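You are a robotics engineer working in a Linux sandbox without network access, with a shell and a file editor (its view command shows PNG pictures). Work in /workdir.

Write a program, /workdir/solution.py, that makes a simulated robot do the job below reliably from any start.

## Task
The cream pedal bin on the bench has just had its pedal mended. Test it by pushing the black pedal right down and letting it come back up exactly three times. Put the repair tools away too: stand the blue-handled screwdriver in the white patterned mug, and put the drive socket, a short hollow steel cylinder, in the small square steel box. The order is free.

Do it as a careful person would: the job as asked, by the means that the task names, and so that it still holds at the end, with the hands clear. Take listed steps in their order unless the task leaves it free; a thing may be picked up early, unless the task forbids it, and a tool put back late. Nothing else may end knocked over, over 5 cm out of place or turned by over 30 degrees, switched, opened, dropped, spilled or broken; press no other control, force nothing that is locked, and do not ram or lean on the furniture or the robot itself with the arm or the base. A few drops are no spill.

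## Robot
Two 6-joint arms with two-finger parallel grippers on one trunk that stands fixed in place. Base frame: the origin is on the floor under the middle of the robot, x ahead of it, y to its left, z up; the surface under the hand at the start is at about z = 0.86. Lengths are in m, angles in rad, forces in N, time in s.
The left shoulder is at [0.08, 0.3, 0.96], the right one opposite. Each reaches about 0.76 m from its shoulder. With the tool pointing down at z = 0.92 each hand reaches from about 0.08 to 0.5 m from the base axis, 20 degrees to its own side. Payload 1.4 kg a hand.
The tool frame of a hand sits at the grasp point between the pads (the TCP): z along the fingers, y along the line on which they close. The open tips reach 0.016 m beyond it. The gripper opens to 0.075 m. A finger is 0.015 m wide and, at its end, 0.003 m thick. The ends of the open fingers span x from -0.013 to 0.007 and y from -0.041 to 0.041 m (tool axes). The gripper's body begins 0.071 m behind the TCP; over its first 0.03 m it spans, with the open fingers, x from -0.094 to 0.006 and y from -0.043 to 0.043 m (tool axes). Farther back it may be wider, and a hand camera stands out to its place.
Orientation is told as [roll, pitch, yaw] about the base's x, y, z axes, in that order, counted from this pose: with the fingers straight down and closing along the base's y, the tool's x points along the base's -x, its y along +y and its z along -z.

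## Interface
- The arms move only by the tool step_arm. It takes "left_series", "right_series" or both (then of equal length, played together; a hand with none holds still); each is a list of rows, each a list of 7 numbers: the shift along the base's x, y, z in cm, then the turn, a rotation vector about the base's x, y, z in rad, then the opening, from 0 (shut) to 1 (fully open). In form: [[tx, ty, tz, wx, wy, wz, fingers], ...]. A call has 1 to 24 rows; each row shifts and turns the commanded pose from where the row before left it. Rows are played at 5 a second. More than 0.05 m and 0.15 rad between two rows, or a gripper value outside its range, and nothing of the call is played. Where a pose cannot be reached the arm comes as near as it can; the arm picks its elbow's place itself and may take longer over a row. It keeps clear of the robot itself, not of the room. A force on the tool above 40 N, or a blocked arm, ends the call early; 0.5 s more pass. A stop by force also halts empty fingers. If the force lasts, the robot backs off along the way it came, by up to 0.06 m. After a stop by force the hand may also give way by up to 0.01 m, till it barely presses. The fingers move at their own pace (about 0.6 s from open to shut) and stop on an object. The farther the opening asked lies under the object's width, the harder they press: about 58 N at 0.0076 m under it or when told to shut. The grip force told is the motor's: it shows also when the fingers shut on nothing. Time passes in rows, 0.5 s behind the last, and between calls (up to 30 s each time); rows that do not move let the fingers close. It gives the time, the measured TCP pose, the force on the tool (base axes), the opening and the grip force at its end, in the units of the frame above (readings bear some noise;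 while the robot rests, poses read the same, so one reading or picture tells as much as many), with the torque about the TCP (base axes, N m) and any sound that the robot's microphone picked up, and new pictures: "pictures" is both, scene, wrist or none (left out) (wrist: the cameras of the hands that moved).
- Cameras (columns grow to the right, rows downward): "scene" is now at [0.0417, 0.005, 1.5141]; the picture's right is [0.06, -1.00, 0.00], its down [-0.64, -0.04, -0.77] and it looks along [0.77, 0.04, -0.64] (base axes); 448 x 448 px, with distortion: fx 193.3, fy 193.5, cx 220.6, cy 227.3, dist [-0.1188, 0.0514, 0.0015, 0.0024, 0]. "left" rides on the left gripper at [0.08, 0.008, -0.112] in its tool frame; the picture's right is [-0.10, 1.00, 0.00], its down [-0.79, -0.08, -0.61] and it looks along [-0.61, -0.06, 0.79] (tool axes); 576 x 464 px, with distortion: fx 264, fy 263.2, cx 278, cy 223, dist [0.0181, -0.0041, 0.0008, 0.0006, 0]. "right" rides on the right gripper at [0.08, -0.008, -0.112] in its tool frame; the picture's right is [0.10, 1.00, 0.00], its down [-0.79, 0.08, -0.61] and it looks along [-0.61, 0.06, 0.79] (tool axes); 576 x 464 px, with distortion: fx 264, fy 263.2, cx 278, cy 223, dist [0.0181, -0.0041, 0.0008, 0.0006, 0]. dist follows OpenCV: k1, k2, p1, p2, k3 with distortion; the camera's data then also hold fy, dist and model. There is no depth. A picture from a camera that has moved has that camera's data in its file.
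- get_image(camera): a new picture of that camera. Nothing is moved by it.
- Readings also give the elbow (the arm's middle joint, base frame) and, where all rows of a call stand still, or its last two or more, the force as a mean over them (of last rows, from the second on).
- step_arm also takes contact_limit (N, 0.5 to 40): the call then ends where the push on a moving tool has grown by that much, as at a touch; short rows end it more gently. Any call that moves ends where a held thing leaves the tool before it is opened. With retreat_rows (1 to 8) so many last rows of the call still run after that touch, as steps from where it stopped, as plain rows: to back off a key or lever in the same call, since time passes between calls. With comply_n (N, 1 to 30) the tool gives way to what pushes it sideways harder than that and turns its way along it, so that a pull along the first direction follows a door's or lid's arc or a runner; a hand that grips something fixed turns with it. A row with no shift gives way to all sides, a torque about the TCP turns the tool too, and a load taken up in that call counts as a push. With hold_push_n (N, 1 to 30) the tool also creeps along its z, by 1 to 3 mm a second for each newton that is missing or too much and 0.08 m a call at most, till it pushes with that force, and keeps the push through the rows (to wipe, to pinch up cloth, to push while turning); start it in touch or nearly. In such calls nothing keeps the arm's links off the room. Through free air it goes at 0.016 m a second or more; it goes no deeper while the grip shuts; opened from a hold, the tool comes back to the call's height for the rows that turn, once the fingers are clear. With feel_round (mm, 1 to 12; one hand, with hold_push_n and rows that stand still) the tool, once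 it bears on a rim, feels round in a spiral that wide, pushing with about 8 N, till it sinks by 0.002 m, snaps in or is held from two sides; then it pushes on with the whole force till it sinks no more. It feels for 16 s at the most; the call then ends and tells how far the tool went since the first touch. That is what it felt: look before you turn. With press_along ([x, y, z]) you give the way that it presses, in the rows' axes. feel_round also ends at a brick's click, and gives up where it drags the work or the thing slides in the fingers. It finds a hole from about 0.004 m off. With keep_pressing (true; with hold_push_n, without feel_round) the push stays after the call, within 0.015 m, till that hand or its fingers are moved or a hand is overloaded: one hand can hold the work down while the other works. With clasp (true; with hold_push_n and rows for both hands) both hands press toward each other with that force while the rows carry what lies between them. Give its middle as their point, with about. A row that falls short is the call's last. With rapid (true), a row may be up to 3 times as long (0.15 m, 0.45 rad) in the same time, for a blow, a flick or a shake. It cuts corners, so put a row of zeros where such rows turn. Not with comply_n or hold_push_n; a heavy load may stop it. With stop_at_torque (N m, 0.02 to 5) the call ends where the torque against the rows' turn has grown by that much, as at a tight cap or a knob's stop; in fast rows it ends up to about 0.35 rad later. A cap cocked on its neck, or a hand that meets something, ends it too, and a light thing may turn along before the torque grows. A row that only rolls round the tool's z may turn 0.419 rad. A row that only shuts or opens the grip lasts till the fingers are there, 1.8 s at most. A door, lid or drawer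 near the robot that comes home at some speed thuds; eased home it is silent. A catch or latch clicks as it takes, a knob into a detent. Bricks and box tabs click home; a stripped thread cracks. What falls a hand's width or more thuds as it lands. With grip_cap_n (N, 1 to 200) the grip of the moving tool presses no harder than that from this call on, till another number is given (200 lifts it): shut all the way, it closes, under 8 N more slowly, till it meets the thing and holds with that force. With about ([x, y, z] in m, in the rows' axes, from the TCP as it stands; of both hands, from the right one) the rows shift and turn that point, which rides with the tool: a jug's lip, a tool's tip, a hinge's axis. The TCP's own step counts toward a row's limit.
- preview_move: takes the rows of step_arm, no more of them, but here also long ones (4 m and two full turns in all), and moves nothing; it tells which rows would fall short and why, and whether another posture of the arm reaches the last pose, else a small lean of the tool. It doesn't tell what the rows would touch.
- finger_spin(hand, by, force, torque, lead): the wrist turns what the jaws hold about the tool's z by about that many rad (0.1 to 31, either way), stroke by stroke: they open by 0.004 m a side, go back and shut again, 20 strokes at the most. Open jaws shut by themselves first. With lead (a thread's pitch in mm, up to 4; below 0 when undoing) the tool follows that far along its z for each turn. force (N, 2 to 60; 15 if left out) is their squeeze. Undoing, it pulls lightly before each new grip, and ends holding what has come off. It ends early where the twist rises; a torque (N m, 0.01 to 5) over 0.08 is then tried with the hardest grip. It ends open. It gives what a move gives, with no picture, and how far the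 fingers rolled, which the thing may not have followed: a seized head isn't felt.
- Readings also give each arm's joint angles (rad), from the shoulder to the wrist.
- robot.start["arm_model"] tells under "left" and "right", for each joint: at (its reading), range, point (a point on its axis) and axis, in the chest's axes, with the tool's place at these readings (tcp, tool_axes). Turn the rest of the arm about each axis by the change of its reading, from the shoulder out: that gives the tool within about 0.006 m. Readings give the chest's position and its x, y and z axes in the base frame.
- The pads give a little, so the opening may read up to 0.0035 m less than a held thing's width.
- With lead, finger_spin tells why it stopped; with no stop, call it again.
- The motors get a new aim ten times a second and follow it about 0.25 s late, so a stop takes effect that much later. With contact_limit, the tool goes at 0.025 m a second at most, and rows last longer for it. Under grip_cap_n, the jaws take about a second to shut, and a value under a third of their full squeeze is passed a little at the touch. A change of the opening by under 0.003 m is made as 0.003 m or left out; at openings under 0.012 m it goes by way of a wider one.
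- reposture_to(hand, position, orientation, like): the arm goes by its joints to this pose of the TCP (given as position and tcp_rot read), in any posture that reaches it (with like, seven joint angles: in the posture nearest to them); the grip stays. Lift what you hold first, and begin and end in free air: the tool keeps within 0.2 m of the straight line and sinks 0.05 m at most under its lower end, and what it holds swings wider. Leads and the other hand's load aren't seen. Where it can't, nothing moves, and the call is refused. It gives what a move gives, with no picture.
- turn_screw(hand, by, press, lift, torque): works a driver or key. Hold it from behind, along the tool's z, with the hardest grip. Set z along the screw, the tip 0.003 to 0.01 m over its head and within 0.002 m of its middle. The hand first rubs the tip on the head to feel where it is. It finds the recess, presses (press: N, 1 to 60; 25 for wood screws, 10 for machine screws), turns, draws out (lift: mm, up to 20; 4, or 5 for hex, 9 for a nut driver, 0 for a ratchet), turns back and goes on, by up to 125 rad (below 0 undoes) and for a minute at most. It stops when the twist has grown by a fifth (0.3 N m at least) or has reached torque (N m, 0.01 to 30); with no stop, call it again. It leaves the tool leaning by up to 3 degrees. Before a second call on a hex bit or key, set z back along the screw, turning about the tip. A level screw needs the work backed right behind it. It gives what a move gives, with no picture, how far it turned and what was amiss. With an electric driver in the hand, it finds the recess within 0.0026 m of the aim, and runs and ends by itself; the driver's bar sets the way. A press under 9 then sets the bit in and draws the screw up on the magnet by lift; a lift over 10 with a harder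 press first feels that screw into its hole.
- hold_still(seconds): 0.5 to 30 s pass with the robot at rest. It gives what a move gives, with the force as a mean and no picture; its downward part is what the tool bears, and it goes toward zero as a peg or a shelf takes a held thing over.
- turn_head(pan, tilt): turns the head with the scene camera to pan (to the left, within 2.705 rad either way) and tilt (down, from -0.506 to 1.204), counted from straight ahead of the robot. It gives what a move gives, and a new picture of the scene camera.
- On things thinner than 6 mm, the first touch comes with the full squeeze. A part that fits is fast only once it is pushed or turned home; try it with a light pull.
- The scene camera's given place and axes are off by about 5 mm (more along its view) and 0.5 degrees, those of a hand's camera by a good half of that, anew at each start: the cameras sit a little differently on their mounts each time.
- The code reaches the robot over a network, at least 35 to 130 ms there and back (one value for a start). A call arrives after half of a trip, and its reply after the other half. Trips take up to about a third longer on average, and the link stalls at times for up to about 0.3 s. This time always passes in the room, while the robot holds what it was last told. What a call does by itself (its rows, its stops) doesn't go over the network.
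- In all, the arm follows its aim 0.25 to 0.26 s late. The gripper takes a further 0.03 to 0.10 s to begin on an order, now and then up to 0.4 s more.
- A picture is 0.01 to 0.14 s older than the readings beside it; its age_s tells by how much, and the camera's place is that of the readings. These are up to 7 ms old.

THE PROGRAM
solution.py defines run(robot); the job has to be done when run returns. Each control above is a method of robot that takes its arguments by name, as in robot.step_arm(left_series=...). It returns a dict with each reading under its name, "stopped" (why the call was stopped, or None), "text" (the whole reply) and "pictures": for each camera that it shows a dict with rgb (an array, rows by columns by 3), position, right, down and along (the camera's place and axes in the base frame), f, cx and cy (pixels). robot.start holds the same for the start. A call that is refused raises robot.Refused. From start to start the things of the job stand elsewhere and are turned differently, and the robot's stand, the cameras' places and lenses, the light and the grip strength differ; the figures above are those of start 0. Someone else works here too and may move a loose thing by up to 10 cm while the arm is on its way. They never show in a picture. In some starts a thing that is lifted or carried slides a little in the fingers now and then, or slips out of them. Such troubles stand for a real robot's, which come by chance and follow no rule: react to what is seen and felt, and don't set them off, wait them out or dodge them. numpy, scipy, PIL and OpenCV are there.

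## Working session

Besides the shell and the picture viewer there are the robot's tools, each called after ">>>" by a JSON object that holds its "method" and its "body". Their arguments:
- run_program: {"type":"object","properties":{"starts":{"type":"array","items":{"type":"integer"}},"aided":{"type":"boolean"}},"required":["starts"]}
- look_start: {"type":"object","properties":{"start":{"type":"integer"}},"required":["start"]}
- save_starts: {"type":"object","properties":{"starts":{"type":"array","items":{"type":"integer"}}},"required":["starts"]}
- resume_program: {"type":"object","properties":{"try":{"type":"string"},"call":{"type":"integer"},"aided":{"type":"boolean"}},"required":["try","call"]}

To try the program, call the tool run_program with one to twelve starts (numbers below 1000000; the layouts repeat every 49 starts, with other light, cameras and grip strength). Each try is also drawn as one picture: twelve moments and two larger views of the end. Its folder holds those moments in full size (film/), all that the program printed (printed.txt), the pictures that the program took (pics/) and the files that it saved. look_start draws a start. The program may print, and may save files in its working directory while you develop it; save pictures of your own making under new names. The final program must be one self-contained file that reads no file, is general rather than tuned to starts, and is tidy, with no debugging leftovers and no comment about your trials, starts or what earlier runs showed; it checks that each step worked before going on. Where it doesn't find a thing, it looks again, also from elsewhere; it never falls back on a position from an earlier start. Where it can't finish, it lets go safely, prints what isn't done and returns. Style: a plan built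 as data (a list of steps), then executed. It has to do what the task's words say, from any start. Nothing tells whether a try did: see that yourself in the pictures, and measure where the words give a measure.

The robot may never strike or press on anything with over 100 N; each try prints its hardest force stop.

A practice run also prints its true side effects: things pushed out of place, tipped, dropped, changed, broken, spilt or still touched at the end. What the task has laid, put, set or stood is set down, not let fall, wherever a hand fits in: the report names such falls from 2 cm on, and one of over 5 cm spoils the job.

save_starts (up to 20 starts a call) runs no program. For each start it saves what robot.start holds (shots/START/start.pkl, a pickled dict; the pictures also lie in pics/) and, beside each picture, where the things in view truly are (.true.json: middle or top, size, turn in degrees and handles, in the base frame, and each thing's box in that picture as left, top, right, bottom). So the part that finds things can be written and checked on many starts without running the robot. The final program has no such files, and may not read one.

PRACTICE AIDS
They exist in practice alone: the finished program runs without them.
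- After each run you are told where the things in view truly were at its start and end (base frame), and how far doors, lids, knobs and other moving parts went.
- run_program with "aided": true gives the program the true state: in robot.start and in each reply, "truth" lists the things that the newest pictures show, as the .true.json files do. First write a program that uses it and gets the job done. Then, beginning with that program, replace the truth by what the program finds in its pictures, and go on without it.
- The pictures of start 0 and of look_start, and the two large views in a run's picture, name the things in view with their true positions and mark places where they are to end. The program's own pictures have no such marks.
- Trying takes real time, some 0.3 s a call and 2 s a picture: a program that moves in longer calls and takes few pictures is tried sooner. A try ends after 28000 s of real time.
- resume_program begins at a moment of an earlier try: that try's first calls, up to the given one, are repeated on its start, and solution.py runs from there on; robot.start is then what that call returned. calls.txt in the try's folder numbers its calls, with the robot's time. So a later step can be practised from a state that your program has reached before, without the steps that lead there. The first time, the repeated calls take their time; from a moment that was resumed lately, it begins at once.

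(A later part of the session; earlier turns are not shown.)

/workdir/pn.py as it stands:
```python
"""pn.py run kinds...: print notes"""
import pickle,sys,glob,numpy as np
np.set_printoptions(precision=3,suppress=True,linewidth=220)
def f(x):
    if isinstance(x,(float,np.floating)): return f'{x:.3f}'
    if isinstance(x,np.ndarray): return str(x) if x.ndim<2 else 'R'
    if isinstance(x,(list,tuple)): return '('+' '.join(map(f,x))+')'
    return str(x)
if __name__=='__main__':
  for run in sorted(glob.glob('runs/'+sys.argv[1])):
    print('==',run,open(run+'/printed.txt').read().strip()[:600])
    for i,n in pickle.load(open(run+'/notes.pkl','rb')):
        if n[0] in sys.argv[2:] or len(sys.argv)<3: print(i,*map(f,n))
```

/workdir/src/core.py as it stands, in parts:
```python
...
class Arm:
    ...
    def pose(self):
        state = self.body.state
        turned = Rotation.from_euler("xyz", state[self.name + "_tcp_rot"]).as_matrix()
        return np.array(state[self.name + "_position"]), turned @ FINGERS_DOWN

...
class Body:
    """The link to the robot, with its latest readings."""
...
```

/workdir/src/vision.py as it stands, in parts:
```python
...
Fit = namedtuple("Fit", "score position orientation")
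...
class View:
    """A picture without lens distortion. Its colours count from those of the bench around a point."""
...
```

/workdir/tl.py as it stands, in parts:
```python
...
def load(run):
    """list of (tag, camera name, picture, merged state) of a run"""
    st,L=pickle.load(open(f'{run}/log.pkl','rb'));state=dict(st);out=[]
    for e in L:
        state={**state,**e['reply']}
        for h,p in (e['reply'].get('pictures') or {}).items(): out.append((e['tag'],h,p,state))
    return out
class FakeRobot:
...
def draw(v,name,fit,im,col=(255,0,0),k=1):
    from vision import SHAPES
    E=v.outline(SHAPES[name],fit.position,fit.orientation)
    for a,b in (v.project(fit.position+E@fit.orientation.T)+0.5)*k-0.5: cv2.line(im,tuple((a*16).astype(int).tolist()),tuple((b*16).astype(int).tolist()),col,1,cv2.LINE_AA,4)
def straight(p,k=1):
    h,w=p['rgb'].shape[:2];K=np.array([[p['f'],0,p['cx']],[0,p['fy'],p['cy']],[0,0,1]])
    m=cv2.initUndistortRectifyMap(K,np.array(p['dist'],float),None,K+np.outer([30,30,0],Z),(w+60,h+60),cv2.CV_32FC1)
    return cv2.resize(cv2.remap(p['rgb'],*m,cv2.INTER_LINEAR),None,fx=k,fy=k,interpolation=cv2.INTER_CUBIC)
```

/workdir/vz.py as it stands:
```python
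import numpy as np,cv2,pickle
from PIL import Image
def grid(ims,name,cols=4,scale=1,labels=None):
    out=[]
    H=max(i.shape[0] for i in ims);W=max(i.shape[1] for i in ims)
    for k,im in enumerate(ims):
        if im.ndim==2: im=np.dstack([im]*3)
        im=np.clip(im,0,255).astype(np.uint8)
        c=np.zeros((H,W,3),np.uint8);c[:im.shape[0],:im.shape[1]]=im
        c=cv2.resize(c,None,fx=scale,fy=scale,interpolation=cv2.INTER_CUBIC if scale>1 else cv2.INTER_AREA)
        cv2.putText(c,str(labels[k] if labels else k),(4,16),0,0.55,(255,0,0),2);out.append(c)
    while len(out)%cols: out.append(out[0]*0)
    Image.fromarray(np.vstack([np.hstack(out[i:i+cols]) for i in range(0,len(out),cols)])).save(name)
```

>>> {"method": "run_program", "body": {"starts": [43,0,6,19,26,27]}}

```text
start 43: the program ran to its end; ended at 180 s after 120 calls; force stops 0; side effects: none; picture: runs/025_start43/film.png
truly, at the start (base frame, m): pedal middle [0.734, -0.05, 0.899], turned to -0.0 degrees (shut 0.0, open 6.0); 70 mm blue screwdriver middle [0.531, 0.094, 0.873], turned 46.0 degrees; site mug top [0.748, 0.239, 0.866], turned 160.0 degrees; 19 mm drive socket middle [0.663, -0.097, 0.875], turned 82.0 degrees; steel back box top [0.571, -0.235, 0.863], turned 118.0 degrees; steel back box middle [0.571, -0.235, 0.872], turned 118.0 degrees; stud finder middle [0.51, 0.57, 0.874], turned -80.0 degrees; patterned mug middle [0.73, 0.245, 0.913], turned 160.0 degrees; voltage pen middle [0.795, -0.388, 0.87], turned 85.0 degrees; voltage pen switch middle [0.79, -0.441, 0.884], turned to -0.0 degrees (shut 0.0, open 40.0)
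truly, at the end (base frame, m): pedal middle [0.734, -0.05, 0.899], turned to -0.0 degrees (shut 0.0, open 6.0); 70 mm blue screwdriver middle [0.757, 0.229, 0.942], turned 119.0 degrees; site mug top [0.748, 0.239, 0.866], turned 160.0 degrees; 19 mm drive socket middle [0.583, -0.234, 0.879], turned 75.0 degrees; steel back box top [0.571, -0.235, 0.863], turned 117.0 degrees; stud finder switch middle [0.508, 0.57, 0.893], turned to -0.0 degrees (shut 0.0, open 40.0); stud finder middle [0.51, 0.57, 0.874], turned -80.0 degrees; extractor nozzle middle [0.451, 0.877, 0.889], turned 1.0 degrees
truly, parts that move: pedal turns from 0 (shut) to 6 (open) degrees: -0 at the start, -0 to 6.5 on the way, -0 at the end; voltage pen switch turns from 0 (shut) to 40 (open) degrees: -0 at the start, -0 to -0 on the way, -0 at the end; stud finder switch turns from 0 (shut) to 40 (open) degrees: -0 at the start, -0 to -0 on the way, -0 at the end; pedal bin lid turns from 0 (shut) to 94 (open) degrees: -0 at the start, -0 to 35.4 on the way, -0 at the end; wall screw slides from 0 (shut) to 20 (open) mm: 0 at the start, 0 to 0 on the way, 0 at the end
stand the screwdriver in the mug: the hand's camera does not see the mug
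All done.

start 0: the program ran to its end; ended at 230 s after 149 calls; force stops 0; side effects: none; picture: runs/025_start0/film.png
truly, at the start (base frame, m): pedal middle [0.618, 0.05, 0.899], turned to -0.0 degrees (shut 0.0, open 6.0); 70 mm blue screwdriver middle [0.529, 0.141, 0.873], turned 16.0 degrees; site mug top [0.757, 0.302, 0.866], turned 80.0 degrees; 19 mm drive socket middle [0.387, -0.068, 0.875], turned 139.0 degrees; steel back box top [0.458, -0.152, 0.863], turned 125.0 degrees; steel back box middle [0.458, -0.152, 0.872], turned 125.0 degrees; voltage pen middle [0.679, -0.288, 0.87], turned 85.0 degrees; patterned mug middle [0.76, 0.32, 0.913], turned 80.0 degrees
truly, at the end (base frame, m): pedal middle [0.618, 0.05, 0.899], turned to -0.0 degrees (shut 0.0, open 6.0); 70 mm blue screwdriver middle [0.77, 0.3, 0.943], turned 170.0 degrees; site mug top [0.757, 0.302, 0.866], turned 80.0 degrees; 19 mm drive socket middle [0.461, -0.155, 0.879], turned 140.0 degrees; steel back box top [0.458, -0.152, 0.863], turned 125.0 degrees; stud finder middle [0.41, 0.67, 0.874], turned -80.0 degrees
truly, parts that move: pedal turns from 0 (shut) to 6 (open) degrees: -0 at the start, -0 to 6.5 on the way, -0 at the end; voltage pen switch turns from 0 (shut) to 40 (open) degrees: -0 at the start, -0 to -0 on the way, -0 at the end; pedal bin lid turns from 0 (shut) to 94 (open) degrees: -0 at the start, -0 to 28.2 on the way, -0 at the end; wall screw slides from 0 (shut) to 20 (open) mm: 0 at the start, 0 to 0 on the way, 0 at the end
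stand the screwdriver in the mug: the fingers did not get the screwdriver
stand the screwdriver in the mug: the fingers did not get the screwdriver
All done.

start 6: the program ran to its end; ended at 198 s after 127 calls; force stops 1, the hardest at 40 N; side effects: 70 mm blue screwdriver is still touched; picture: runs/025_start6/film.png
truly, at the start (base frame, m): pedal middle [0.6, -0.098, 0.899], turned to -0.0 degrees (shut 0.0, open 6.0); 70 mm blue screwdriver middle [0.502, 0.055, 0.873], turned -171.0 degrees; 19 mm drive socket middle [0.462, -0.345, 0.875], turned 160.0 degrees; steel back box middle [0.55, -0.3, 0.872], turned -166.0 degrees; patterned mug middle [0.626, 0.171, 0.913], turned 51.0 degrees; stud finder middle [0.51, 0.57, 0.874], turned -80.0 degrees; voltage pen middle [0.661, -0.436, 0.87], turned 85.0 degrees; voltage pen switch middle [0.656, -0.489, 0.884], turned to -0.0 degrees (shut 0.0, open 40.0); pedal bin middle [0.75, -0.098, 1.032], turned -90.0 degrees
truly, at the end (base frame, m): pedal middle [0.6, -0.098, 0.899], turned to -0.0 degrees (shut 0.0, open 6.0); 70 mm blue screwdriver middle [0.199, 0.532, 0.981], turned -122.0 degrees; site mug top [0.623, 0.163, 0.866], turned 59.0 degrees; 19 mm drive socket middle [0.552, -0.302, 0.879], turned 153.0 degrees; steel back box top [0.551, -0.298, 0.863], turned -167.0 degrees; stud finder switch middle [0.508, 0.57, 0.893], turned to -0.0 degrees (shut 0.0, open 40.0); stud finder middle [0.51, 0.57, 0.874], turned -80.0 degrees
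truly, parts that move: pedal turns from 0 (shut) to 6 (open) degrees: -0 at the start, -0 to 6.5 on the way, -0 at the end; voltage pen switch turns from 0 (shut) to 40 (open) degrees: -0 at the start, -0 to -0 on the way, -0 at the end; stud finder switch turns from 0 (shut) to 40 (open) degrees: -0 at the start, -0 to -0 on the way, -0 at the end; pedal bin lid turns from 0 (shut) to 94 (open) degrees: -0 at the start, -0 to 19.7 on the way, -0 at the end; wall screw slides from 0 (shut) to 20 (open) mm: 0 at the start, 0 to 0 on the way, 0 at the end
third press of the pedal: stopped in row 18 (right hand): the force on the tool passed its limit at 40 N (the readings are from after the stop); the commanded pose is now the measured one
stand the screwdriver in the mug: the fingers did not get the screwdriver
stand the screwdriver in the mug: the fingers did not get the screwdriver
stand the screwdriver in the mug: the screwdriver stops short of the mug's floor
Not done: stand the screwdriver in the mug

start 19: the program ran to its end; ended at 187 s after 136 calls; force stops 0; side effects: 70 mm blue screwdriver on the floor; picture: runs/025_start19/film.png
truly, at the start (base frame, m): pedal middle [0.75, -0.037, 0.899], turned to -0.0 degrees (shut 0.0, open 6.0); 70 mm blue screwdriver middle [0.578, 0.166, 0.873], turned 114.0 degrees; site mug top [0.647, 0.327, 0.866], turned 102.0 degrees; 19 mm drive socket middle [0.68, -0.014, 0.875], turned 146.0 degrees; steel back box top [0.582, -0.279, 0.863], turned 85.0 degrees; steel back box middle [0.582, -0.279, 0.872], turned 85.0 degrees; patterned mug middle [0.643, 0.345, 0.913], turned 102.0 degrees; stud finder middle [0.66, 0.62, 0.874], turned -80.0 degrees; voltage pen middle [0.811,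 -0.375, 0.87], turned 85.0 degrees; voltage pen switch middle [0.806, -0.428, 0.884], turned to -0.0 degrees (shut 0.0, open 40.0)
truly, at the end (base frame, m): pedal middle [0.75, -0.037, 0.899], turned to -0.0 degrees (shut 0.0, open 6.0); 70 mm blue screwdriver middle [0.488, 0.813, 0.013], turned 94.0 degrees; site mug top [0.649, 0.326, 0.866], turned 106.0 degrees; 19 mm drive socket middle [0.585, -0.281, 0.879], turned 118.0 degrees; steel back box top [0.582, -0.279, 0.863], turned 85.0 degrees
truly, parts that move: pedal turns from 0 (shut) to 6 (open) degrees: -0 at the start, -0 to 6.5 on the way, -0 at the end; voltage pen switch turns from 0 (shut) to 40 (open) degrees: -0 at the start, -0 to -0 on the way, -0 at the end; pedal bin lid turns from 0 (shut) to 94 (open) degrees: -0 at the start, -0 to 25.7 on the way, -0 at the end; stud finder switch turns from 0 (shut) to 40 (open) degrees: -0 at the start, -0 to -0 on the way, -0 at the end
stand the screwdriver in the mug: the screwdriver stops short of the mug's floor
stand the screwdriver in the mug: the screwdriver stops short of the mug's floor
All done.

start 26: the program ran to its end; ended at 170 s after 118 calls; force stops 0; side effects: 70 mm blue screwdriver is still touched; picture: runs/025_start26/film.png
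truly, at the start (base frame, m): pedal middle [0.449, 0.47, 0.899], turned to -0.0 degrees (shut 0.0, open 6.0); 70 mm blue screwdriver middle [0.233, 0.498, 0.873], turned -150.0 degrees; site mug top [0.295, 0.769, 0.866], turned -51.0 degrees; 19 mm drive socket middle [0.484, 0.337, 0.875], turned 130.0 degrees; steel back box top [0.525, 0.15, 0.863], turned 51.0 degrees; patterned mug middle [0.307, 0.754, 0.913], turned -51.0 degrees; stud finder switch middle [-0.008, 0.798, 0.893], turned to -0.0 degrees (shut 0.0, open 40.0); stud finder middle [-0.007, 0.799, 0.874], turned -35.0 degrees; pedal bin middle [0.555, 0.576, 1.032], turned -45.0 degrees
truly, at the end (base frame, m): pedal middle [0.449, 0.47, 0.899], turned to -0.0 degrees (shut 0.0, open 6.0); 70 mm blue screwdriver middle [-0.101, 0.507, 0.975], turned -53.0 degrees; site mug top [0.295, 0.769, 0.866], turned -51.0 degrees; 19 mm drive socket middle [0.528, 0.148, 0.879], turned 108.0 degrees; steel back box top [0.525, 0.15, 0.863], turned 51.0 degrees
truly, parts that move: pedal turns from 0 (shut) to 6 (open) degrees: -0 at the start, -0 to 6.5 on the way, -0 at the end; stud finder switch turns from 0 (shut) to 40 (open) degrees: -0 at the start, -0 to -0 on the way, -0 at the end; pedal bin lid turns from 0 (shut) to 94 (open) degrees: -0 at the start, -0 to 40.3 on the way, -0 at the end; voltage pen switch turns from 0 (shut) to 40 (open) degrees: -0 at the start, -0 to -0 on the way, -0 at the end; wall screw slides from 0 (shut) to 20 (open) mm: 0 at the start, 0 to 0 on the way, 0 at the end
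stand the screwdriver in the mug: the screwdriver stops short of the mug's floor
stand the screwdriver in the mug: the screwdriver stops short of the mug's floor
stand the screwdriver in the mug: the screwdriver stops short of the mug's floor
Not done: stand the screwdriver in the mug

start 27: the program ran to its end; ended at 216 s after 146 calls; force stops 1, the hardest at 40 N; side effects: 70 mm blue screwdriver is still touched; picture: runs/025_start27/film.png
truly, at the start (base frame, m): pedal middle [0.465, -0.536, 0.899], turned to -0.0 degrees (shut 0.0, open 6.0); 70 mm blue screwdriver middle [0.561, -0.176, 0.873], turned 21.0 degrees; 19 mm drive socket middle [0.406, -0.431, 0.875], turned -83.0 degrees; steel back box top [0.319, -0.657, 0.863], turned -131.0 degrees; steel back box middle [0.319, -0.657, 0.872], turned -131.0 degrees; voltage pen middle [0.27, -0.818, 0.87], turned 40.0 degrees; pedal bin middle [0.571, -0.642, 1.032], turned -135.0 degrees
truly, at the end (base frame, m): pedal middle [0.465, -0.536, 0.899], turned to -0.0 degrees (shut 0.0, open 6.0); 70 mm blue screwdriver middle [-0.122, -0.517, 0.967], turned 54.0 degrees; site mug top [0.721, -0.41, 0.866], turned 162.0 degrees; 19 mm drive socket middle [0.324, -0.66, 0.879], turned -131.0 degrees; steel back box top [0.321, -0.656, 0.863], turned -131.0 degrees
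truly, parts that move: pedal turns from 0 (shut) to 6 (open) degrees: -0 at the start, -0 to 6.5 on the way, -0 at the end; pedal bin lid turns from 0 (shut) to 94 (open) degrees: -0 at the start, -0 to 29.6 on the way, -0 at the end; voltage pen switch turns from 0 (shut) to 40 (open) degrees: -0 at the start, -0 to -0 on the way, -0 at the end; stud finder switch turns from 0 (shut) to 40 (open) degrees: -0 at the start, -0 to -0 on the way, -0 at the end; wall screw slides from 0 (shut) to 20 (open) mm: 0 at the start, 0 to 0 on the way, 0 at the end
second press of the pedal: stopped in row 17 (right hand): the force on the tool passed its limit at 40 N (the readings are from after the stop); the commanded pose is now the measured one
stand the screwdriver in the mug: the screwdriver stops short of the mug's floor
stand the screwdriver in the mug: the screwdriver stops short of the mug's floor
stand the screwdriver in the mug: the screwdriver stops short of the mug's floor
Not done: stand the screwdriver in the mug
```

```bash
cd /workdir && python pn.py '025*' choice lower hold grasp spot | awk '/^==/{p=0;print;next} /choice screwdriver/{p=1} p' | cut -c1-200 | head -230
```

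```text
== runs/025_start0 stand the screwdriver in the mug: the fingers did not get the screwdriver
79 choice screwdriver (6.243 left [0.495 0.133 0.879] R)
81 spot screwdriver (0.771 [0.481 0.119 0.884] R)
83 spot screwdriver (0.780 [0.478 0.117 0.884] R)
84 grasp screwdriver [0.478 0.117 0.891] [0.478 0.117 0.898] [0.477 0.116 0.895]
89 choice screwdriver (6.236 left [0.495 0.134 0.879] R)
91 spot screwdriver (0.788 [0.481 0.12  0.883] R)
93 spot screwdriver (0.780 [0.478 0.119 0.884] R)
94 grasp screwdriver [0.478 0.118 0.89 ] [0.479 0.117 0.894] [0.477 0.117 0.889]
99 choice screwdriver (6.241 left [0.498 0.129 0.879] R)
101 spot screwdriver (0.790 [0.485 0.115 0.883] R)
103 spot screwdriver (0.772 [0.482 0.114 0.883] R)
104 grasp screwdriver [0.482 0.113 0.89 ] [0.479 0.114 0.885] [0.479 0.113 0.886]
106 choice relay (0.930 left [0.385 0.156 0.874] R)
108 lower 0.009 0.003 0.023
109 lower 0.006 0.001 0.018
110 lower 0.006 0.003 0.015
111 lower 0.006 0.001 0.010
112 lower 0.006 0.005 0.009
113 lower 0.006 0.005 0.009
117 choice screwdriver (0.827 left [0.387 0.133 0.878] R)
120 spot screwdriver (0.705 [0.39  0.143 0.878] R)
122 spot screwdriver (0.627 [0.39  0.145 0.877] R)
123 grasp screwdriver [0.39  0.145 0.883] [0.39  0.145 0.883] [0.388 0.146 0.879]
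129 hold 0.081 ([-0.001  0.     0.006] [ 0.988 -0.     0.152]) ([0.005 0.004 0.017] [0.958 0.175 0.227])
130 spot mug (0.435 [0.758 0.299 0.871] R)
130 choice mug (0.444 left [0.746 0.297 0.999] R)
134 lower 0.030 -0.008 0.074
135 lower 0.030 -0.002 0.042
136 lower 0.027 0.003 0.018
137 lower 0.006 0.003 0.015
138 lower 0.006 -0.000 0.009
139 lower 0.006 0.003 0.006
140 lower 0.006 0.003 0.003
141 lower 0.006 0.003 -0.000
== runs/025_start19 stand the screwdriver in the mug: the screwdriver stops short of the mug's floor
83 choice screwdriver (3.026 left [0.589 0.123 0.88 ] R)
86 spot screwdriver (0.626 [0.599 0.121 0.859] R)
88 spot screwdriver (0.587 [0.602 0.121 0.86 ] R)
91 grasp screwdriver [0.6   0.121 0.867] [0.597 0.12  0.888] [0.608 0.126 0.863]
97 hold 0.158 ([ 0.004 -0.     0.027] [ 0.988 -0.    -0.153]) ([0.    0.    0.036] [ 0.893  0.266 -0.363])
98 spot mug (0.451 [0.655 0.33  0.858] R)
98 choice mug (0.881 left [0.632 0.327 1.001] R)
102 lower 0.030 0.010 0.099
107 hold 0.271 ([ 0.004 -0.     0.027] [ 0.988 -0.    -0.153]) ([0.009 0.001 0.024] [0.973 0.141 0.185])
108 spot mug (0.424 [0.656 0.328 0.857] R)
108 choice mug (0.259 left [0.631 0.325 1.013] R)
112 lower 0.030 0.002 0.093
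113 lower 0.030 0.004 0.067
114 lower 0.030 0.000 0.037
115 lower 0.022 0.022 0.037
120 hold 0.343 ([0.009 0.001 0.024] [0.973 0.141 0.185]) ([0.001 0.001 0.043] [0.907 0.253 0.336])
121 spot mug (0.382 [0.653 0.323 0.855] R)
121 choice mug (0.290 left [0.609 0.319 1.015] R)
125 lower 0.030 -0.003 0.084
126 lower 0.030 0.002 0.055
127 lower 0.030 0.007 0.033
128 lower 0.018 0.005 0.020
== runs/025_start26 stand the screwdriver in the mug: the screwdriver stops short of the mug's floor
77 choice screwdriver (0.719 left [0.277 0.526 0.878] R)
79 spot screwdriver (0.644 [0.277 0.53  0.871] R)
81 spot screwdriver (0.536 [0.276 0.53  0.873] R)
82 grasp screwdriver [0.276 0.53  0.878] [0.275 0.53  0.878] [0.275 0.53  0.874]
87 hold 0.612 ([ 0.    -0.     0.005] [ 1.    -0.    -0.011]) ([-0.001  0.002  0.008] [ 0.989 -0.022  0.148])
88 spot mug (0.282 [0.305 0.781 0.875] R)
88 choice mug (0.470 left [0.296 0.766 0.999] R)
92 lower 0.030 0.009 0.097
97 hold 0.626 ([-0.001  0.002  0.008] [ 0.989 -0.022  0.148]) ([-0.001  0.002  0.008] [ 0.989 -0.015  0.147])
98 spot mug (0.239 [0.325 0.787 0.853] R)
98 choice mug (0.485 left [0.328 0.781 0.999] R)
102 lower 0.030 0.001 0.091
103 lower 0.030 -0.000 0.060
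104 lower 0.030 0.023 0.053
109 hold 0.627 ([-0.001  0.002  0.008] [ 0.989 -0.015  0.147]) ([0.    0.002 0.006] [ 0.995 -0.009  0.1  ])
110 spot mug (0.321 [0.305 0.78  0.873] R)
110 choice mug (0.348 left [0.301 0.77  1.   ] R)
114 lower 0.030 0.008 0.099
115 lower 0.030 0.004 0.074
== runs/025_start27 second press of the pedal: stopped in row 17 (right hand): the force on the tool passed its limit at 40 N (the readings are from after the stop); the commanded pose is now the meas
77 choice screwdriver (6.120 right [ 0.518 -0.192  0.879] R)
79 spot screwdriver (0.768 [ 0.513 -0.19   0.875] R)
81 spot screwdriver (0.760 [ 0.513 -0.191  0.876] R)
82 grasp screwdriver [ 0.512 -0.191  0.882] [ 0.513 -0.19   0.88 ] [ 0.512 -0.189  0.875]
84 choice relay (4.109 right [ 0.511 -0.192  0.877] R)
86 lower 0.015 0.004 0.024
87 lower 0.006 -0.000 0.018
88 lower 0.006 -0.001 0.011
89 lower 0.006 -0.001 0.004
90 lower 0.006 0.005 0.003
91 lower 0.006 0.006 0.003
95 choice screwdriver (0.955 right [ 0.51  -0.196  0.879] R)
98 spot screwdriver (0.779 [ 0.507 -0.198  0.872] R)
100 spot screwdriver (0.772 [ 0.508 -0.2    0.872] R)
101 grasp screwdriver [ 0.507 -0.2    0.878] [ 0.509 -0.201  0.882] [ 0.509 -0.204  0.876]
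107 hold 0.630 ([-0.004  0.     0.009] [0.955 0.    0.295]) ([0.001 0.001 0.008] [0.809 0.016 0.588])
108 spot mug (0.436 [ 0.717 -0.405  0.866] R)
108 choice mug (0.933 right [ 0.688 -0.403  1.002] R)
112 lower 0.030 -0.011 0.080
113 lower 0.030 -0.001 0.048
114 lower 0.030 0.010 0.028
119 hold 0.775 ([0.001 0.001 0.008] [0.809 0.016 0.588]) ([-0.     0.001  0.01 ] [0.867 0.014 0.499])
120 spot mug (0.411 [ 0.717 -0.404  0.863] R)
120 choice mug (0.984 right [ 0.687 -0.405  1.   ] R)
124 lower 0.030 0.007 0.105
125 lower 0.030 -0.001 0.074
126 lower 0.030 -0.000 0.043
127 lower 0.028 0.019 0.034
132 hold 0.727 ([-0.     0.001  0.01 ] [0.867 0.014 0.499]) ([0.    0.001 0.011] [0.853 0.016 0.522])
133 spot mug (0.425 [ 0.725 -0.403  0.862] R)
133 choice mug (0.924 right [ 0.69  -0.401  1.001] R)
139 lower 0.030 0.001 0.083
140 lower 0.030 0.009 0.062
141 lower 0.030 0.001 0.033
142 lower 0.018 0.020 0.035
== runs/025_start43 stand the screwdriver in the mug: the hand's camera does not see the mug
80 choice screwdriver (0.958 left [0.488 0.06  0.879] R)
84 spot screwdriver (0.741 [0.498 0.053 0.872] R)
86 spot screwdriver (0.667 [0.498 0.055 0.872] R)
87 grasp screwdriver [0.498 0.055 0.878] [0.499 0.056 0.885] [0.5   0.059 0.872]
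92 hold 0.310 ([-0.003 -0.     0.012] [ 0.988 -0.     0.156]) ([-0.004 -0.007  0.013] [ 0.958 -0.183  0.22 ])
93 spot mug (0.126 [0.712 0.21  0.85 ] R)
97 hold 0.292 ([-0.004 -0.007  0.013] [ 0.958 -0.183  0.22 ]) ([ 0.001 -0.005  0.008] [ 0.968 -0.192  0.165])
98 spot mug (0.396 [0.756 0.238 0.87 ] R)
98 choice mug (0.701 left [0.74  0.245 1.002] R)
103 lower 0.030 -0.002 0.071
104 lower 0.030 0.002 0.042
105 lower 0.027 0.005 0.020
106 lower 0.006 0.001 0.015
107 lower 0.006 0.001 0.010
108 lower 0.006 0.003 0.007
109 lower 0.006 -0.001 0.000
110 lower 0.006 0.006 -0.000
111 lower 0.006 0.003 -0.004
112 lower 0.006 0.004 -0.006
== runs/025_start6 third press of the pedal: stopped in row 18 (right hand): the force on the tool passed its limit at 40 N (the readings are from after the stop); the commanded pose is now the measur
81 choice screwdriver (6.319 left [0.558 0.058 0.88 ] R)
83 spot screwdriver (0.420 [0.55  0.061 0.873] R)
85 spot screwdriver (0.465 [0.551 0.061 0.872] R)
88 grasp screwdriver [0.55  0.062 0.879] [0.553 0.059 0.905] [0.535 0.073 0.88 ]
93 choice screwdriver (6.340 left [0.562 0.049 0.88 ] R)
95 spot screwdriver (0.401 [0.555 0.051 0.872] R)
97 spot screwdriver (0.474 [0.555 0.049 0.871] R)
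100 grasp screwdriver [0.554 0.05  0.879] [0.555 0.044 0.904] [0.529 0.065 0.872]
105 choice screwdriver (6.201 left [0.564 0.032 0.88 ] R)
107 spot screwdriver (0.359 [0.556 0.034 0.872] R)
109 spot screwdriver (0.489 [0.555 0.032 0.873] R)
110 grasp screwdriver [0.554 0.033 0.881] [0.556 0.034 0.897] [0.551 0.033 0.888]
115 hold 0.071 ([0.011 0.    0.021] [ 0.898 -0.    -0.44 ]) ([ 0.037 -0.006  0.008] [ 0.992 -0.09  -0.089])
116 spot mug (0.519 [0.629 0.165 0.867] R)
116 choice mug (3.046 left [0.625 0.165 1.003] R)
122 lower 0.030 -0.000 0.085
123 lower 0.030 0.004 0.060
124 lower 0.030 0.009 0.039
```

```bash
cd /workdir && cat > /tmp/c.py <<'E'
"""c.py run from to: list calls with commanded and measured"""
import sys;sys.path.insert(0,'/workdir')
from tl import *
np.set_printoptions(precision=3,suppress=True,linewidth=220)
st,L=pickle.load(open(glob.glob('/workdir/runs/'+sys.argv[1])[0]+'/log.pkl','rb'));state=dict(st)
a,b=int(sys.argv[2]),int(sys.argv[3])
for i,e in enumerate(L):
    prev=dict(state);state.update(e['reply'])
    if not a<=i+1<=b: continue
    if e['control']!='step_arm': print(i+1,e['control'],e['args'] if e['control']!='reposture_to' else '');continue
    for h in('left','right'):
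        if h+'_series' in e['args']:
            r=np.array(e['args'][h+'_series']);arm=[x for x in Body(FakeRobot(state)).arms if x.name==h][0]
            print(i+1,h[0],len(r),'cmd',r[:,:3].sum(0)/100,'moved',np.array(state[h+'_position'])-prev[h+'_position'],'at',arm.pose[0],'z',arm.pose[1][:,2],'F',np.array(state[h+'_force']).round(0),'op',state[h+'_opening'],(e['reply']['stopped'] or '')[:50],e['reply'].get('heard') or '')
E
python /tmp/c.py 025_start0 80 106; echo; python /tmp/c.py 025_start6 82 112; echo;python /tmp/c.py 025_start19 84 97
```

```text
80 l 16 cmd [-0.104  0.081 -0.008] moved [-0.104  0.077 -0.001] at [0.483 0.129 0.962] z [ 0.281  0.09  -0.956] F [ 2. -1.  0.] op 0.0598  
81 get_image {'camera': 'left'}
82 l 3 cmd [-0.008 -0.012 -0.032] moved [-0.008 -0.01  -0.031] at [0.475 0.119 0.931] z [ 0.271  0.087 -0.959] F [10. -4.  3.] op 0.0598  
83 get_image {'camera': 'left'}
84 l 6 cmd [ 0.003 -0.002 -0.04 ] moved [ 0.003 -0.002 -0.033] at [0.478 0.117 0.898] z [ 0.286  0.081 -0.955] F [ 2. -0.  1.] op 0.0598  
85 l 2 cmd [0. 0. 0.] moved [ 0.002 -0.001  0.007] at [0.48  0.116 0.905] z [ 0.303  0.074 -0.95 ] F [ 1. -0.  3.] op 0.0  
86 l 2 cmd [0. 0. 0.] moved [ 0. -0.  0.] at [0.48  0.116 0.905] z [ 0.305  0.075 -0.949] F [0. 1. 1.] op 0.0598  
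87 l 4 cmd [-0.01  -0.003  0.069] moved [-0.015 -0.002  0.053] at [0.465 0.114 0.957] z [ 0.269  0.086 -0.959] F [-4.  3. -4.] op 0.0598  
88 l 14 cmd [-0.246  0.467  0.046] moved [-0.245  0.468  0.051] at [0.22  0.582 1.008] z [ 0.155  0.29  -0.944] F [3. 4. 2.] op 0.0598  
89 get_image {'camera': 'scene'}
90 l 14 cmd [ 0.261 -0.449 -0.043] moved [ 0.259 -0.449 -0.038] at [0.48  0.133 0.971] z [ 0.289  0.064 -0.955] F [ 1. -1.  0.] op 0.0598  
91 get_image {'camera': 'left'}
92 l 4 cmd [-0.005 -0.015 -0.041] moved [-0.003 -0.015 -0.043] at [0.477 0.118 0.928] z [ 0.287  0.066 -0.956] F [ 2. -0.  1.] op 0.0598  
93 get_image {'camera': 'left'}
94 l 5 cmd [ 0.     0.    -0.038] moved [ 0.002 -0.001 -0.034] at [0.479 0.117 0.894] z [ 0.298  0.061 -0.953] F [ 0. -1.  1.] op 0.0598  
95 l 2 cmd [0. 0. 0.] moved [ 0.002 -0.001  0.01 ] at [0.481 0.117 0.904] z [ 0.317  0.059 -0.946] F [-2.  2.  4.] op 0.0  
96 l 2 cmd [0. 0. 0.] moved [0.001 0.    0.001] at [0.482 0.117 0.905] z [ 0.32   0.057 -0.946] F [ 2. -0.  2.] op 0.0602  
97 l 4 cmd [-0.01  -0.003  0.069] moved [-0.014 -0.001  0.045] at [0.467 0.116 0.95 ] z [ 0.27   0.076 -0.96 ] F [ 4. -1. -2.] op 0.0602  
98 l 14 cmd [-0.247  0.466  0.052] moved [-0.245  0.465  0.06 ] at [0.222 0.581 1.01 ] z [ 0.153  0.291 -0.944] F [1. 3. 1.] op 0.0602  
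99 get_image {'camera': 'scene'}
100 l 14 cmd [ 0.265 -0.455 -0.043] moved [ 0.261 -0.455 -0.042] at [0.482 0.126 0.968] z [ 0.287  0.069 -0.955] F [-6.  3. -2.] op 0.0602  
101 get_image {'camera': 'left'}
102 l 4 cmd [-0.004 -0.013 -0.04 ] moved [ 0.001 -0.012 -0.036] at [0.484 0.114 0.932] z [ 0.292  0.069 -0.954] F [ 2. -1.  1.] op 0.0602  
103 get_image {'camera': 'left'}
104 l 6 cmd [-0.002 -0.    -0.042] moved [-0.005  0.    -0.047] at [0.479 0.114 0.885] z [ 0.284  0.072 -0.956] F [ 8. -4.  2.] op 0.0602  
105 l 2 cmd [0. 0. 0.] moved [-0.001  0.001 -0.   ] at [0.478 0.115 0.885] z [ 0.277  0.075 -0.958] F [ 1. -1.  1.] op 0.0282  
106 l 4 cmd [0.    0.    0.045] moved [-0.001  0.     0.038] at [0.477 0.115 0.922] z [ 0.269  0.079 -0.96 ] F [-1.  1. -3.] op 0.0278  

82 l 20 cmd [ 0.319 -0.519 -0.043] moved [ 0.316 -0.518 -0.04 ] at [0.536 0.064 0.969] z [ 0.453 -0.099 -0.886] F [-7.  4. -2.] op 0.0601  
83 get_image {'camera': 'left'}
84 l 4 cmd [ 0.003 -0.    -0.05 ] moved [ 0.005 -0.002 -0.052] at [0.542 0.062 0.917] z [ 0.449 -0.108 -0.887] F [ 3. -3.  0.] op 0.0601  
85 get_image {'camera': 'left'}
86 l 5 cmd [ 0.009 -0.001 -0.037] moved [ 0.015 -0.006 -0.009] at [0.557 0.056 0.908] z [ 0.498 -0.128 -0.858] F [-1. -2.  8.] op 0.0598  
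87 l 1 cmd [-0.007  0.006  0.   ] moved [0.001 0.    0.   ] at [0.558 0.056 0.908] z [ 0.522 -0.139 -0.841] F [ 7. -5.  8.] op 0.0596  
88 l 1 cmd [-0.008  0.006  0.   ] moved [-0.005  0.002 -0.003] at [0.553 0.059 0.905] z [ 0.535 -0.149 -0.832] F [-0. -2.  5.] op 0.0596  
89 l 2 cmd [0. 0. 0.] moved [-0.005  0.009 -0.003] at [0.548 0.067 0.903] z [ 0.514 -0.143 -0.846] F [-2.  2.  3.] op 0.0  
90 l 2 cmd [0. 0. 0.] moved [-0.003 -0.003 -0.003] at [0.545 0.064 0.9  ] z [ 0.508 -0.14  -0.85 ] F [ 1. -2.  5.] op 0.0603  
91 l 4 cmd [-0.016  0.004  0.068] moved [-0.026  0.012  0.037] at [0.52  0.076 0.937] z [ 0.441 -0.107 -0.891] F [ 0. -1. -3.] op 0.0605  
92 l 18 cmd [-0.3    0.504  0.062] moved [-0.3    0.505  0.072] at [0.22  0.582 1.009] z [ 0.156  0.295 -0.943] F [2. 2. 2.] op 0.0605  
93 get_image {'camera': 'scene'}
94 l 20 cmd [ 0.322 -0.522 -0.043] moved [ 0.321 -0.518 -0.042] at [0.541 0.064 0.967] z [ 0.449 -0.213 -0.868] F [-8.  3. -2.] op 0.0605  
95 get_image {'camera': 'left'}
96 l 4 cmd [ 0.002 -0.007 -0.049] moved [ 0.006 -0.009 -0.042] at [0.547 0.055 0.925] z [ 0.458 -0.23  -0.859] F [0. 1. 2.] op 0.0605  
97 get_image {'camera': 'left'}
98 l 6 cmd [ 0.006 -0.005 -0.046] moved [ 0.019 -0.016 -0.015] at [0.566 0.039 0.91 ] z [ 0.535 -0.261 -0.804] F [-2. -1.  7.] op 0.0603  
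99 l 1 cmd [-0.011  0.01   0.   ] moved [-0.004  0.003 -0.003] at [0.562 0.042 0.907] z [ 0.552 -0.273 -0.788] F [-2. -1.  6.] op 0.0601  
100 l 1 cmd [-0.009  0.008  0.   ] moved [-0.007  0.002 -0.002] at [0.555 0.044 0.904] z [ 0.552 -0.289 -0.782] F [ 8. -6.  6.] op 0.0601  
101 l 2 cmd [0. 0. 0.] moved [-0.004  0.012 -0.004] at [0.551 0.056 0.901] z [ 0.526 -0.273 -0.806] F [ 2. -0.  7.] op 0.0  
102 l 2 cmd [0. 0. 0.] moved [-0.002 -0.008  0.001] at [0.55  0.048 0.901] z [ 0.531 -0.285 -0.798] F [ 1. -4.  6.] op 0.0594  
103 l 4 cmd [-0.016  0.009  0.068] moved [-0.035  0.024  0.028] at [0.515 0.072 0.93 ] z [ 0.433 -0.233 -0.871] F [-3.  1. -3.] op 0.0598  
104 l 16 cmd [-0.295  0.508  0.071] moved [-0.294  0.509  0.084] at [0.221 0.581 1.013] z [ 0.168  0.298 -0.94 ] F [-1. -2. -0.] op 0.0598  
105 get_image {'camera': 'scene'}
106 l 19 cmd [ 0.325 -0.538 -0.043] moved [ 0.324 -0.539 -0.041] at [0.545 0.042 0.972] z [ 0.435 -0.262 -0.862] F [-8.  4. -3.] op 0.0598  
107 get_image {'camera': 'left'}
108 l 4 cmd [ 0.001 -0.002 -0.054] moved [ 0.003 -0.001 -0.066] at [0.547 0.041 0.906] z [ 0.417 -0.254 -0.872] F [ 8. -3.  2.] op 0.0598  
109 get_image {'camera': 'left'}
110 l 4 cmd [ 0.006 -0.009 -0.025] moved [ 0.008 -0.008 -0.009] at [0.556 0.034 0.897] z [ 0.441 -0.269 -0.856] F [ 0. -0.  2.] op 0.0598  
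111 l 2 cmd [0. 0. 0.] moved [-0.001 -0.    -0.004] at [0.555 0.034 0.893] z [ 0.436 -0.267 -0.86 ] F [-2.  2.  1.] op 0.0246  
112 l 4 cmd [0.    0.    0.045] moved [-0.002  0.002  0.038] at [0.553 0.035 0.932] z [ 0.426 -0.258 -0.867] F [-9.  5. -3.] op 0.0246  

84 r 20 cmd [-0.498 -0.53   0.04 ] moved [-0.499 -0.535  0.047] at [ 0.22  -0.584  1.011] z [ 0.167 -0.295 -0.941] F [ 0. -3.  1.] op 0.0  
85 l 19 cmd [ 0.345 -0.459 -0.043] moved [ 0.346 -0.458 -0.04 ] at [0.565 0.122 0.969] z [ 0.494  0.041 -0.868] F [-12.   7.  -4.] op 0.06  
86 get_image {'camera': 'left'}
87 l 5 cmd [ 0.023 -0.001 -0.063] moved [ 0.023 -0.003 -0.061] at [0.588 0.119 0.908] z [ 0.505  0.032 -0.863] F [-1. -1.  2.] op 0.06  
88 get_image {'camera': 'left'}
89 l 6 cmd [ 0.012  0.003 -0.041] moved [ 0.008  0.001 -0.02 ] at [0.596 0.119 0.889] z [ 0.509  0.027 -0.86 ] F [-5.  0.  8.] op 0.06  
90 l 1 cmd [0.004 0.002 0.   ] moved [ 0.  0. -0.] at [0.597 0.119 0.888] z [ 0.503  0.026 -0.864] F [-11.   2.   6.] op 0.06  
91 l 1 cmd [0.003 0.002 0.   ] moved [ 0.  0. -0.] at [0.597 0.12  0.888] z [ 0.496  0.024 -0.868] F [-14.   4.   7.] op 0.06  
92 l 2 cmd [0. 0. 0.] moved [ 0.011  0.004 -0.007] at [0.609 0.123 0.882] z [ 0.52   0.021 -0.854] F [-6.  2.  3.] op 0.0244  
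93 l 4 cmd [0.    0.    0.045] moved [-0.004  0.003  0.026] at [0.604 0.127 0.908] z [ 0.492  0.031 -0.87 ] F [-9.  5. -3.] op 0.0244  
94 get_image {'camera': 'scene'}
95 l 24 cmd [-0.024  0.146  0.153] moved [-0.021  0.144  0.138] at [0.584 0.271 1.046] z [ 0.9    0.022 -0.436] F [ 3.  0. -1.] op 0.0244  
96 l 2 cmd [-0.006  0.014 -0.008] moved [-0.006  0.016 -0.01 ] at [0.578 0.287 1.036] z [ 0.893  0.045 -0.448] F [-0. -0. -2.] op 0.0244  
97 get_image {'camera': 'left'}
```

```bash
cd /workdir && cat > /tmp/p.py <<'E'
"""p.py cols scale run:call,call ... : pictures of the calls, with the noted fits"""
import sys;sys.path.insert(0,'/workdir')
from tl import *
from vision import *
from vz import grid as G
ims=[];lab=[]
for spec in sys.argv[3:]:
    run,calls=spec.split(':');run=glob.glob('/workdir/runs/'+run)[0]
    st,L=pickle.load(open(run+'/log.pkl','rb'));N=pickle.load(open(run+'/notes.pkl','rb'))
    for c in map(int,calls.split(',')):
        for h,p in L[c-1]['reply']['pictures'].items():
            im=straight(p).copy()
            try:
                v=View(p,np.array(p['position'])+0.2*np.array(p['along']),0.5,[])
                for i,n in N:
                    if i==c and n[0] in('spot','glance') and n[2] is not None: draw(v,n[1],Fit(*n[2]),im)
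            except Trouble: pass
            ims.append(im[30:-30,30:-30]);lab.append(f'{run.split("_start")[1]}:{c}')
G(ims,'viz/a.png',int(sys.argv[1]),float(sys.argv[2]),lab)
E
python /tmp/p.py 4 0.8 025_start0:81,83,93,129 025_start6:83,85,97,115 025_start19:86,88,97,120
```

```text
(no output)
```

View /workdir/viz/a.png

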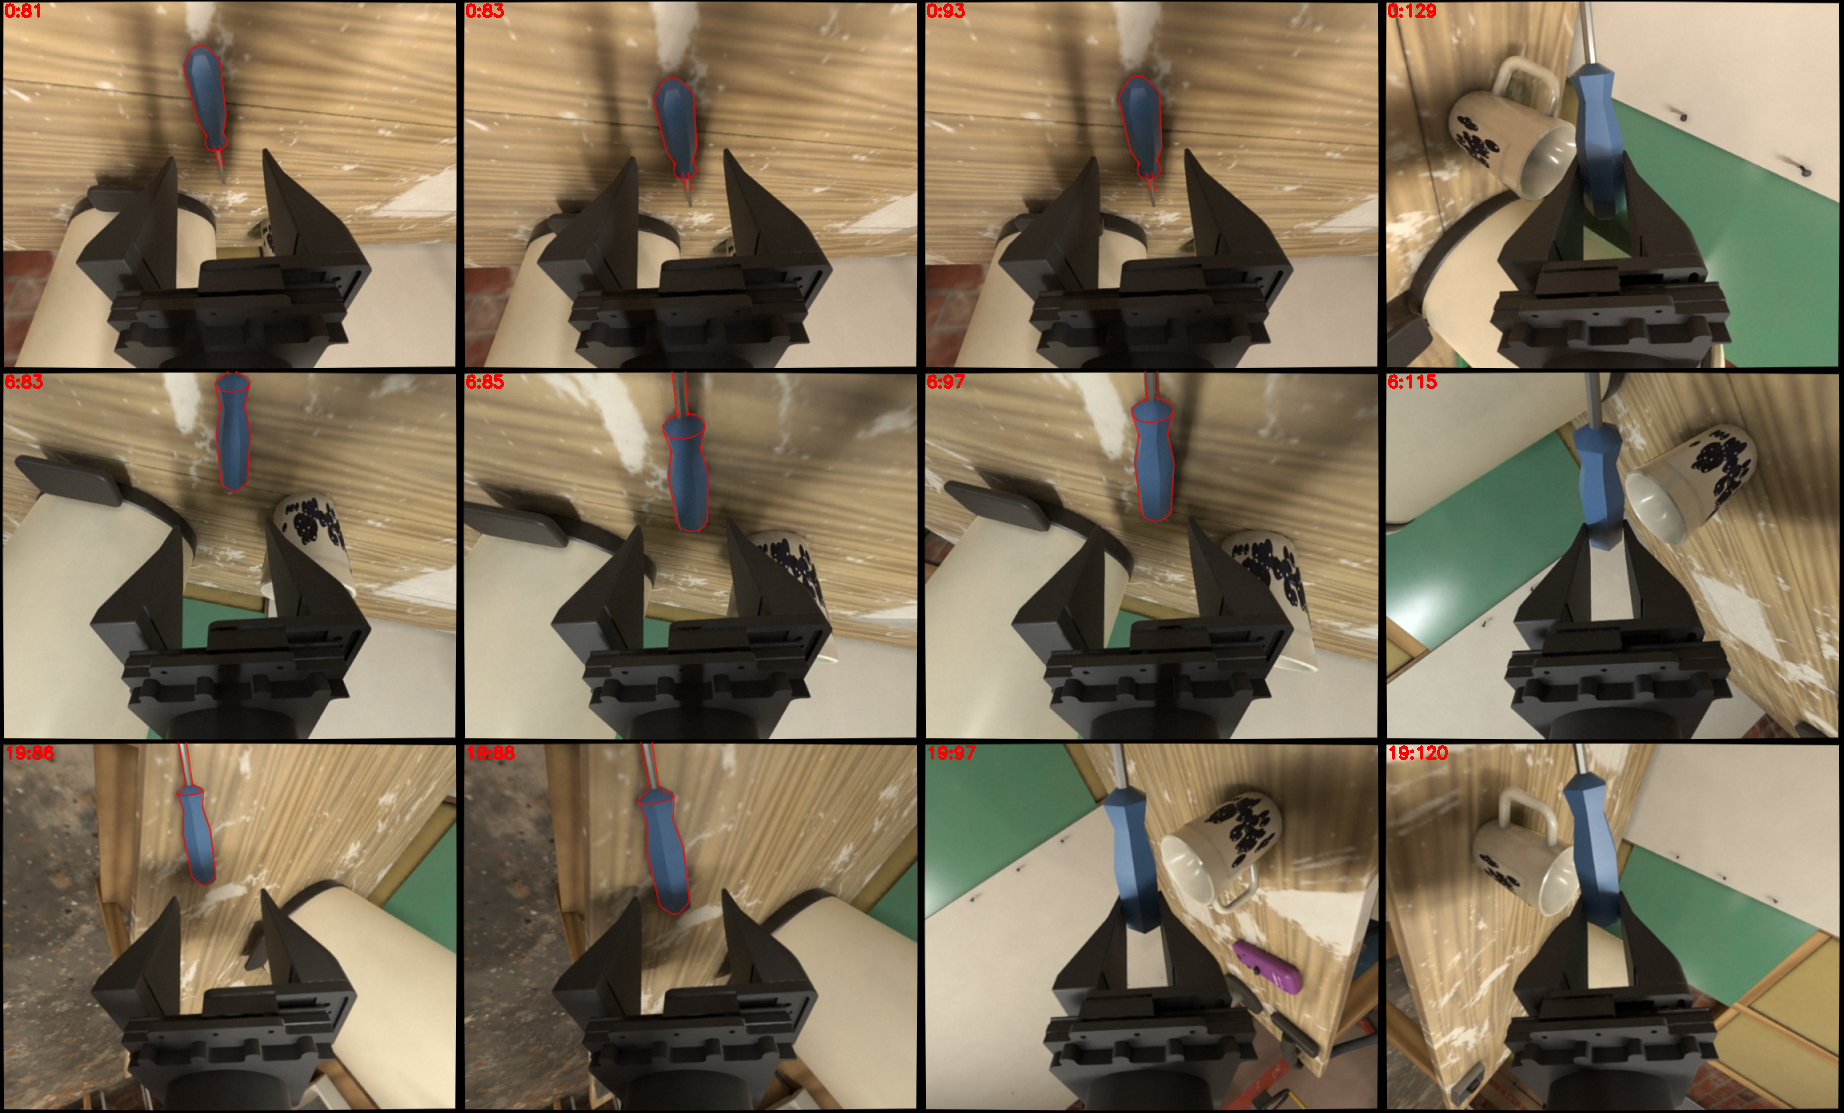

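```bash
cd /workdir && cat > /tmp/g.py <<'E'
import sys;sys.path.insert(0,'/workdir')
from tl import *
np.set_printoptions(precision=3,suppress=True,linewidth=220)
for run in sorted(glob.glob('/workdir/runs/'+sys.argv[1])):
    st,L=pickle.load(open(run+'/log.pkl','rb'));N=pickle.load(open(run+'/notes.pkl','rb'));S=[dict(st)]
    for e in L: S.append({**S[-1],**e['reply']})
    print(run)
    for i,n in N:
        if n[0]=='choice': h=n[2][1]
        if n[0]=='spot': fit=n[2]
        if n[0]=='grasp':
            arm=[x for x in Body(FakeRobot(S[i])).arms if x.name==h][0];p,R=arm.pose
            tips=p+np.array([[x,y*(arm.opening/2+0.003),0.016] for x in(-0.013,0.007) for y in(-1,1)])@R.T
            print(' ',i,n[1][:6],h[0],'up in tool',R[2],'score %.2f'%fit[0],'seen z %.3f'%fit[1][2],'seen up',fit[2][:,2],'tcp %.3f'%p[2],'lag %.3f'%(p[2]-n[4][2]),'lowest tip %.3f'%tips[:,2].min(),'open',S[i+1][h+'_opening'])
E
python /tmp/g.py '025*'; python /tmp/g.py '017*'
```

```text
/workdir/runs/025_start0
  10 socket r up in tool [-0.214  0.012 -0.977] score 0.58 seen z 0.878 seen up [-0.031 -0.021  0.999] tcp 0.884 lag 0.006 lowest tip 0.866 open 0.0256
  84 screwd l up in tool [-0.297  0.    -0.955] score 0.78 seen z 0.884 seen up [0.037 0.008 0.999] tcp 0.898 lag 0.003 lowest tip 0.881 open 0.0
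  94 screwd l up in tool [-0.304 -0.012 -0.953] score 0.78 seen z 0.884 seen up [0.034 0.004 0.999] tcp 0.894 lag 0.005 lowest tip 0.876 open 0.0
  104 screwd l up in tool [-0.293 -0.004 -0.956] score 0.77 seen z 0.883 seen up [0.027 0.008 1.   ] tcp 0.885 lag -0.001 lowest tip 0.868 open 0.0282
  123 screwd l up in tool [ 0.152 -0.007 -0.988] score 0.63 seen z 0.877 seen up [ 0.002 -0.044  0.999] tcp 0.883 lag 0.004 lowest tip 0.865 open 0.0282
/workdir/runs/025_start19
  10 socket r up in tool [-0.839 -0.002 -0.545] score 0.55 seen z 0.886 seen up [0.007 0.004 1.   ] tcp 0.897 lag 0.008 lowest tip 0.882 open 0.0244
  91 screwd l up in tool [-0.134  0.479 -0.868] score 0.59 seen z 0.860 seen up [0.005 0.05  0.999] tcp 0.888 lag 0.026 lowest tip 0.858 open 0.0244
/workdir/runs/025_start26
  10 socket l up in tool [-0.353 -0.005 -0.936] score 0.60 seen z 0.878 seen up [-0.006  0.021  1.   ] tcp 0.886 lag 0.006 lowest tip 0.869 open 0.0242
  82 screwd l up in tool [-0.011  0.005 -1.   ] score 0.54 seen z 0.873 seen up [-0.05  -0.051  0.997] tcp 0.878 lag 0.004 lowest tip 0.862 open 0.0281
/workdir/runs/025_start27
  10 socket r up in tool [-0.225  0.    -0.974] score 0.60 seen z 0.872 seen up [-0.003 -0.018  1.   ] tcp 0.878 lag 0.004 lowest tip 0.861 open 0.0239
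  82 screwd r up in tool [-0.306  0.002 -0.952] score 0.76 seen z 0.876 seen up [0.023 0.016 1.   ] tcp 0.880 lag 0.005 lowest tip 0.863 open 0.0281
  101 screwd r up in tool [ 0.296 -0.015 -0.955] score 0.77 seen z 0.872 seen up [ 0.02  -0.011  1.   ] tcp 0.882 lag 0.005 lowest tip 0.862 open 0.0281
/workdir/runs/025_start43
  10 socket r up in tool [-0.695  0.    -0.719] score 0.54 seen z 0.876 seen up [ 0.005 -0.065  0.998] tcp 0.885 lag 0.003 lowest tip 0.869 open 0.0243
  87 screwd l up in tool [ 0.153  0.216 -0.964] score 0.67 seen z 0.872 seen up [0.052 0.047 0.998] tcp 0.885 lag 0.013 lowest tip 0.861 open 0.0272
/workdir/runs/025_start6
  11 socket r up in tool [-0.357  0.003 -0.934] score 0.57 seen z 0.871 seen up [ 0.037 -0.014  0.999] tcp 0.875 lag 0.003 lowest tip 0.858 open 0.0242
  88 screwd l up in tool [-0.503 -0.236 -0.832] score 0.47 seen z 0.872 seen up [-0.038 -0.003  0.999] tcp 0.905 lag 0.025 lowest tip 0.881 open 0.0
  100 screwd l up in tool [-0.529 -0.329 -0.782] score 0.47 seen z 0.871 seen up [-0.053 -0.02   0.998] tcp 0.904 lag 0.033 lowest tip 0.877 open 0.0
  110 screwd l up in tool [-0.421 -0.298 -0.856] score 0.49 seen z 0.873 seen up [-0.048  0.001  0.999] tcp 0.897 lag 0.009 lowest tip 0.870 open 0.0246
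/workdir/runs/017_start32
  10 socket r up in tool [-0.281 -0.007 -0.96 ] score 0.63 seen z 0.875 seen up [-0.001 -0.007  1.   ] tcp 0.883 lag 0.009 lowest tip 0.866 open 0.0247
  35 screwd l up in tool [ 0.144 -0.113 -0.983] score 0.67 seen z 0.873 seen up [-0.021 -0.057  0.998] tcp 0.880 lag 0.004 lowest tip 0.858 open 0.0276
```

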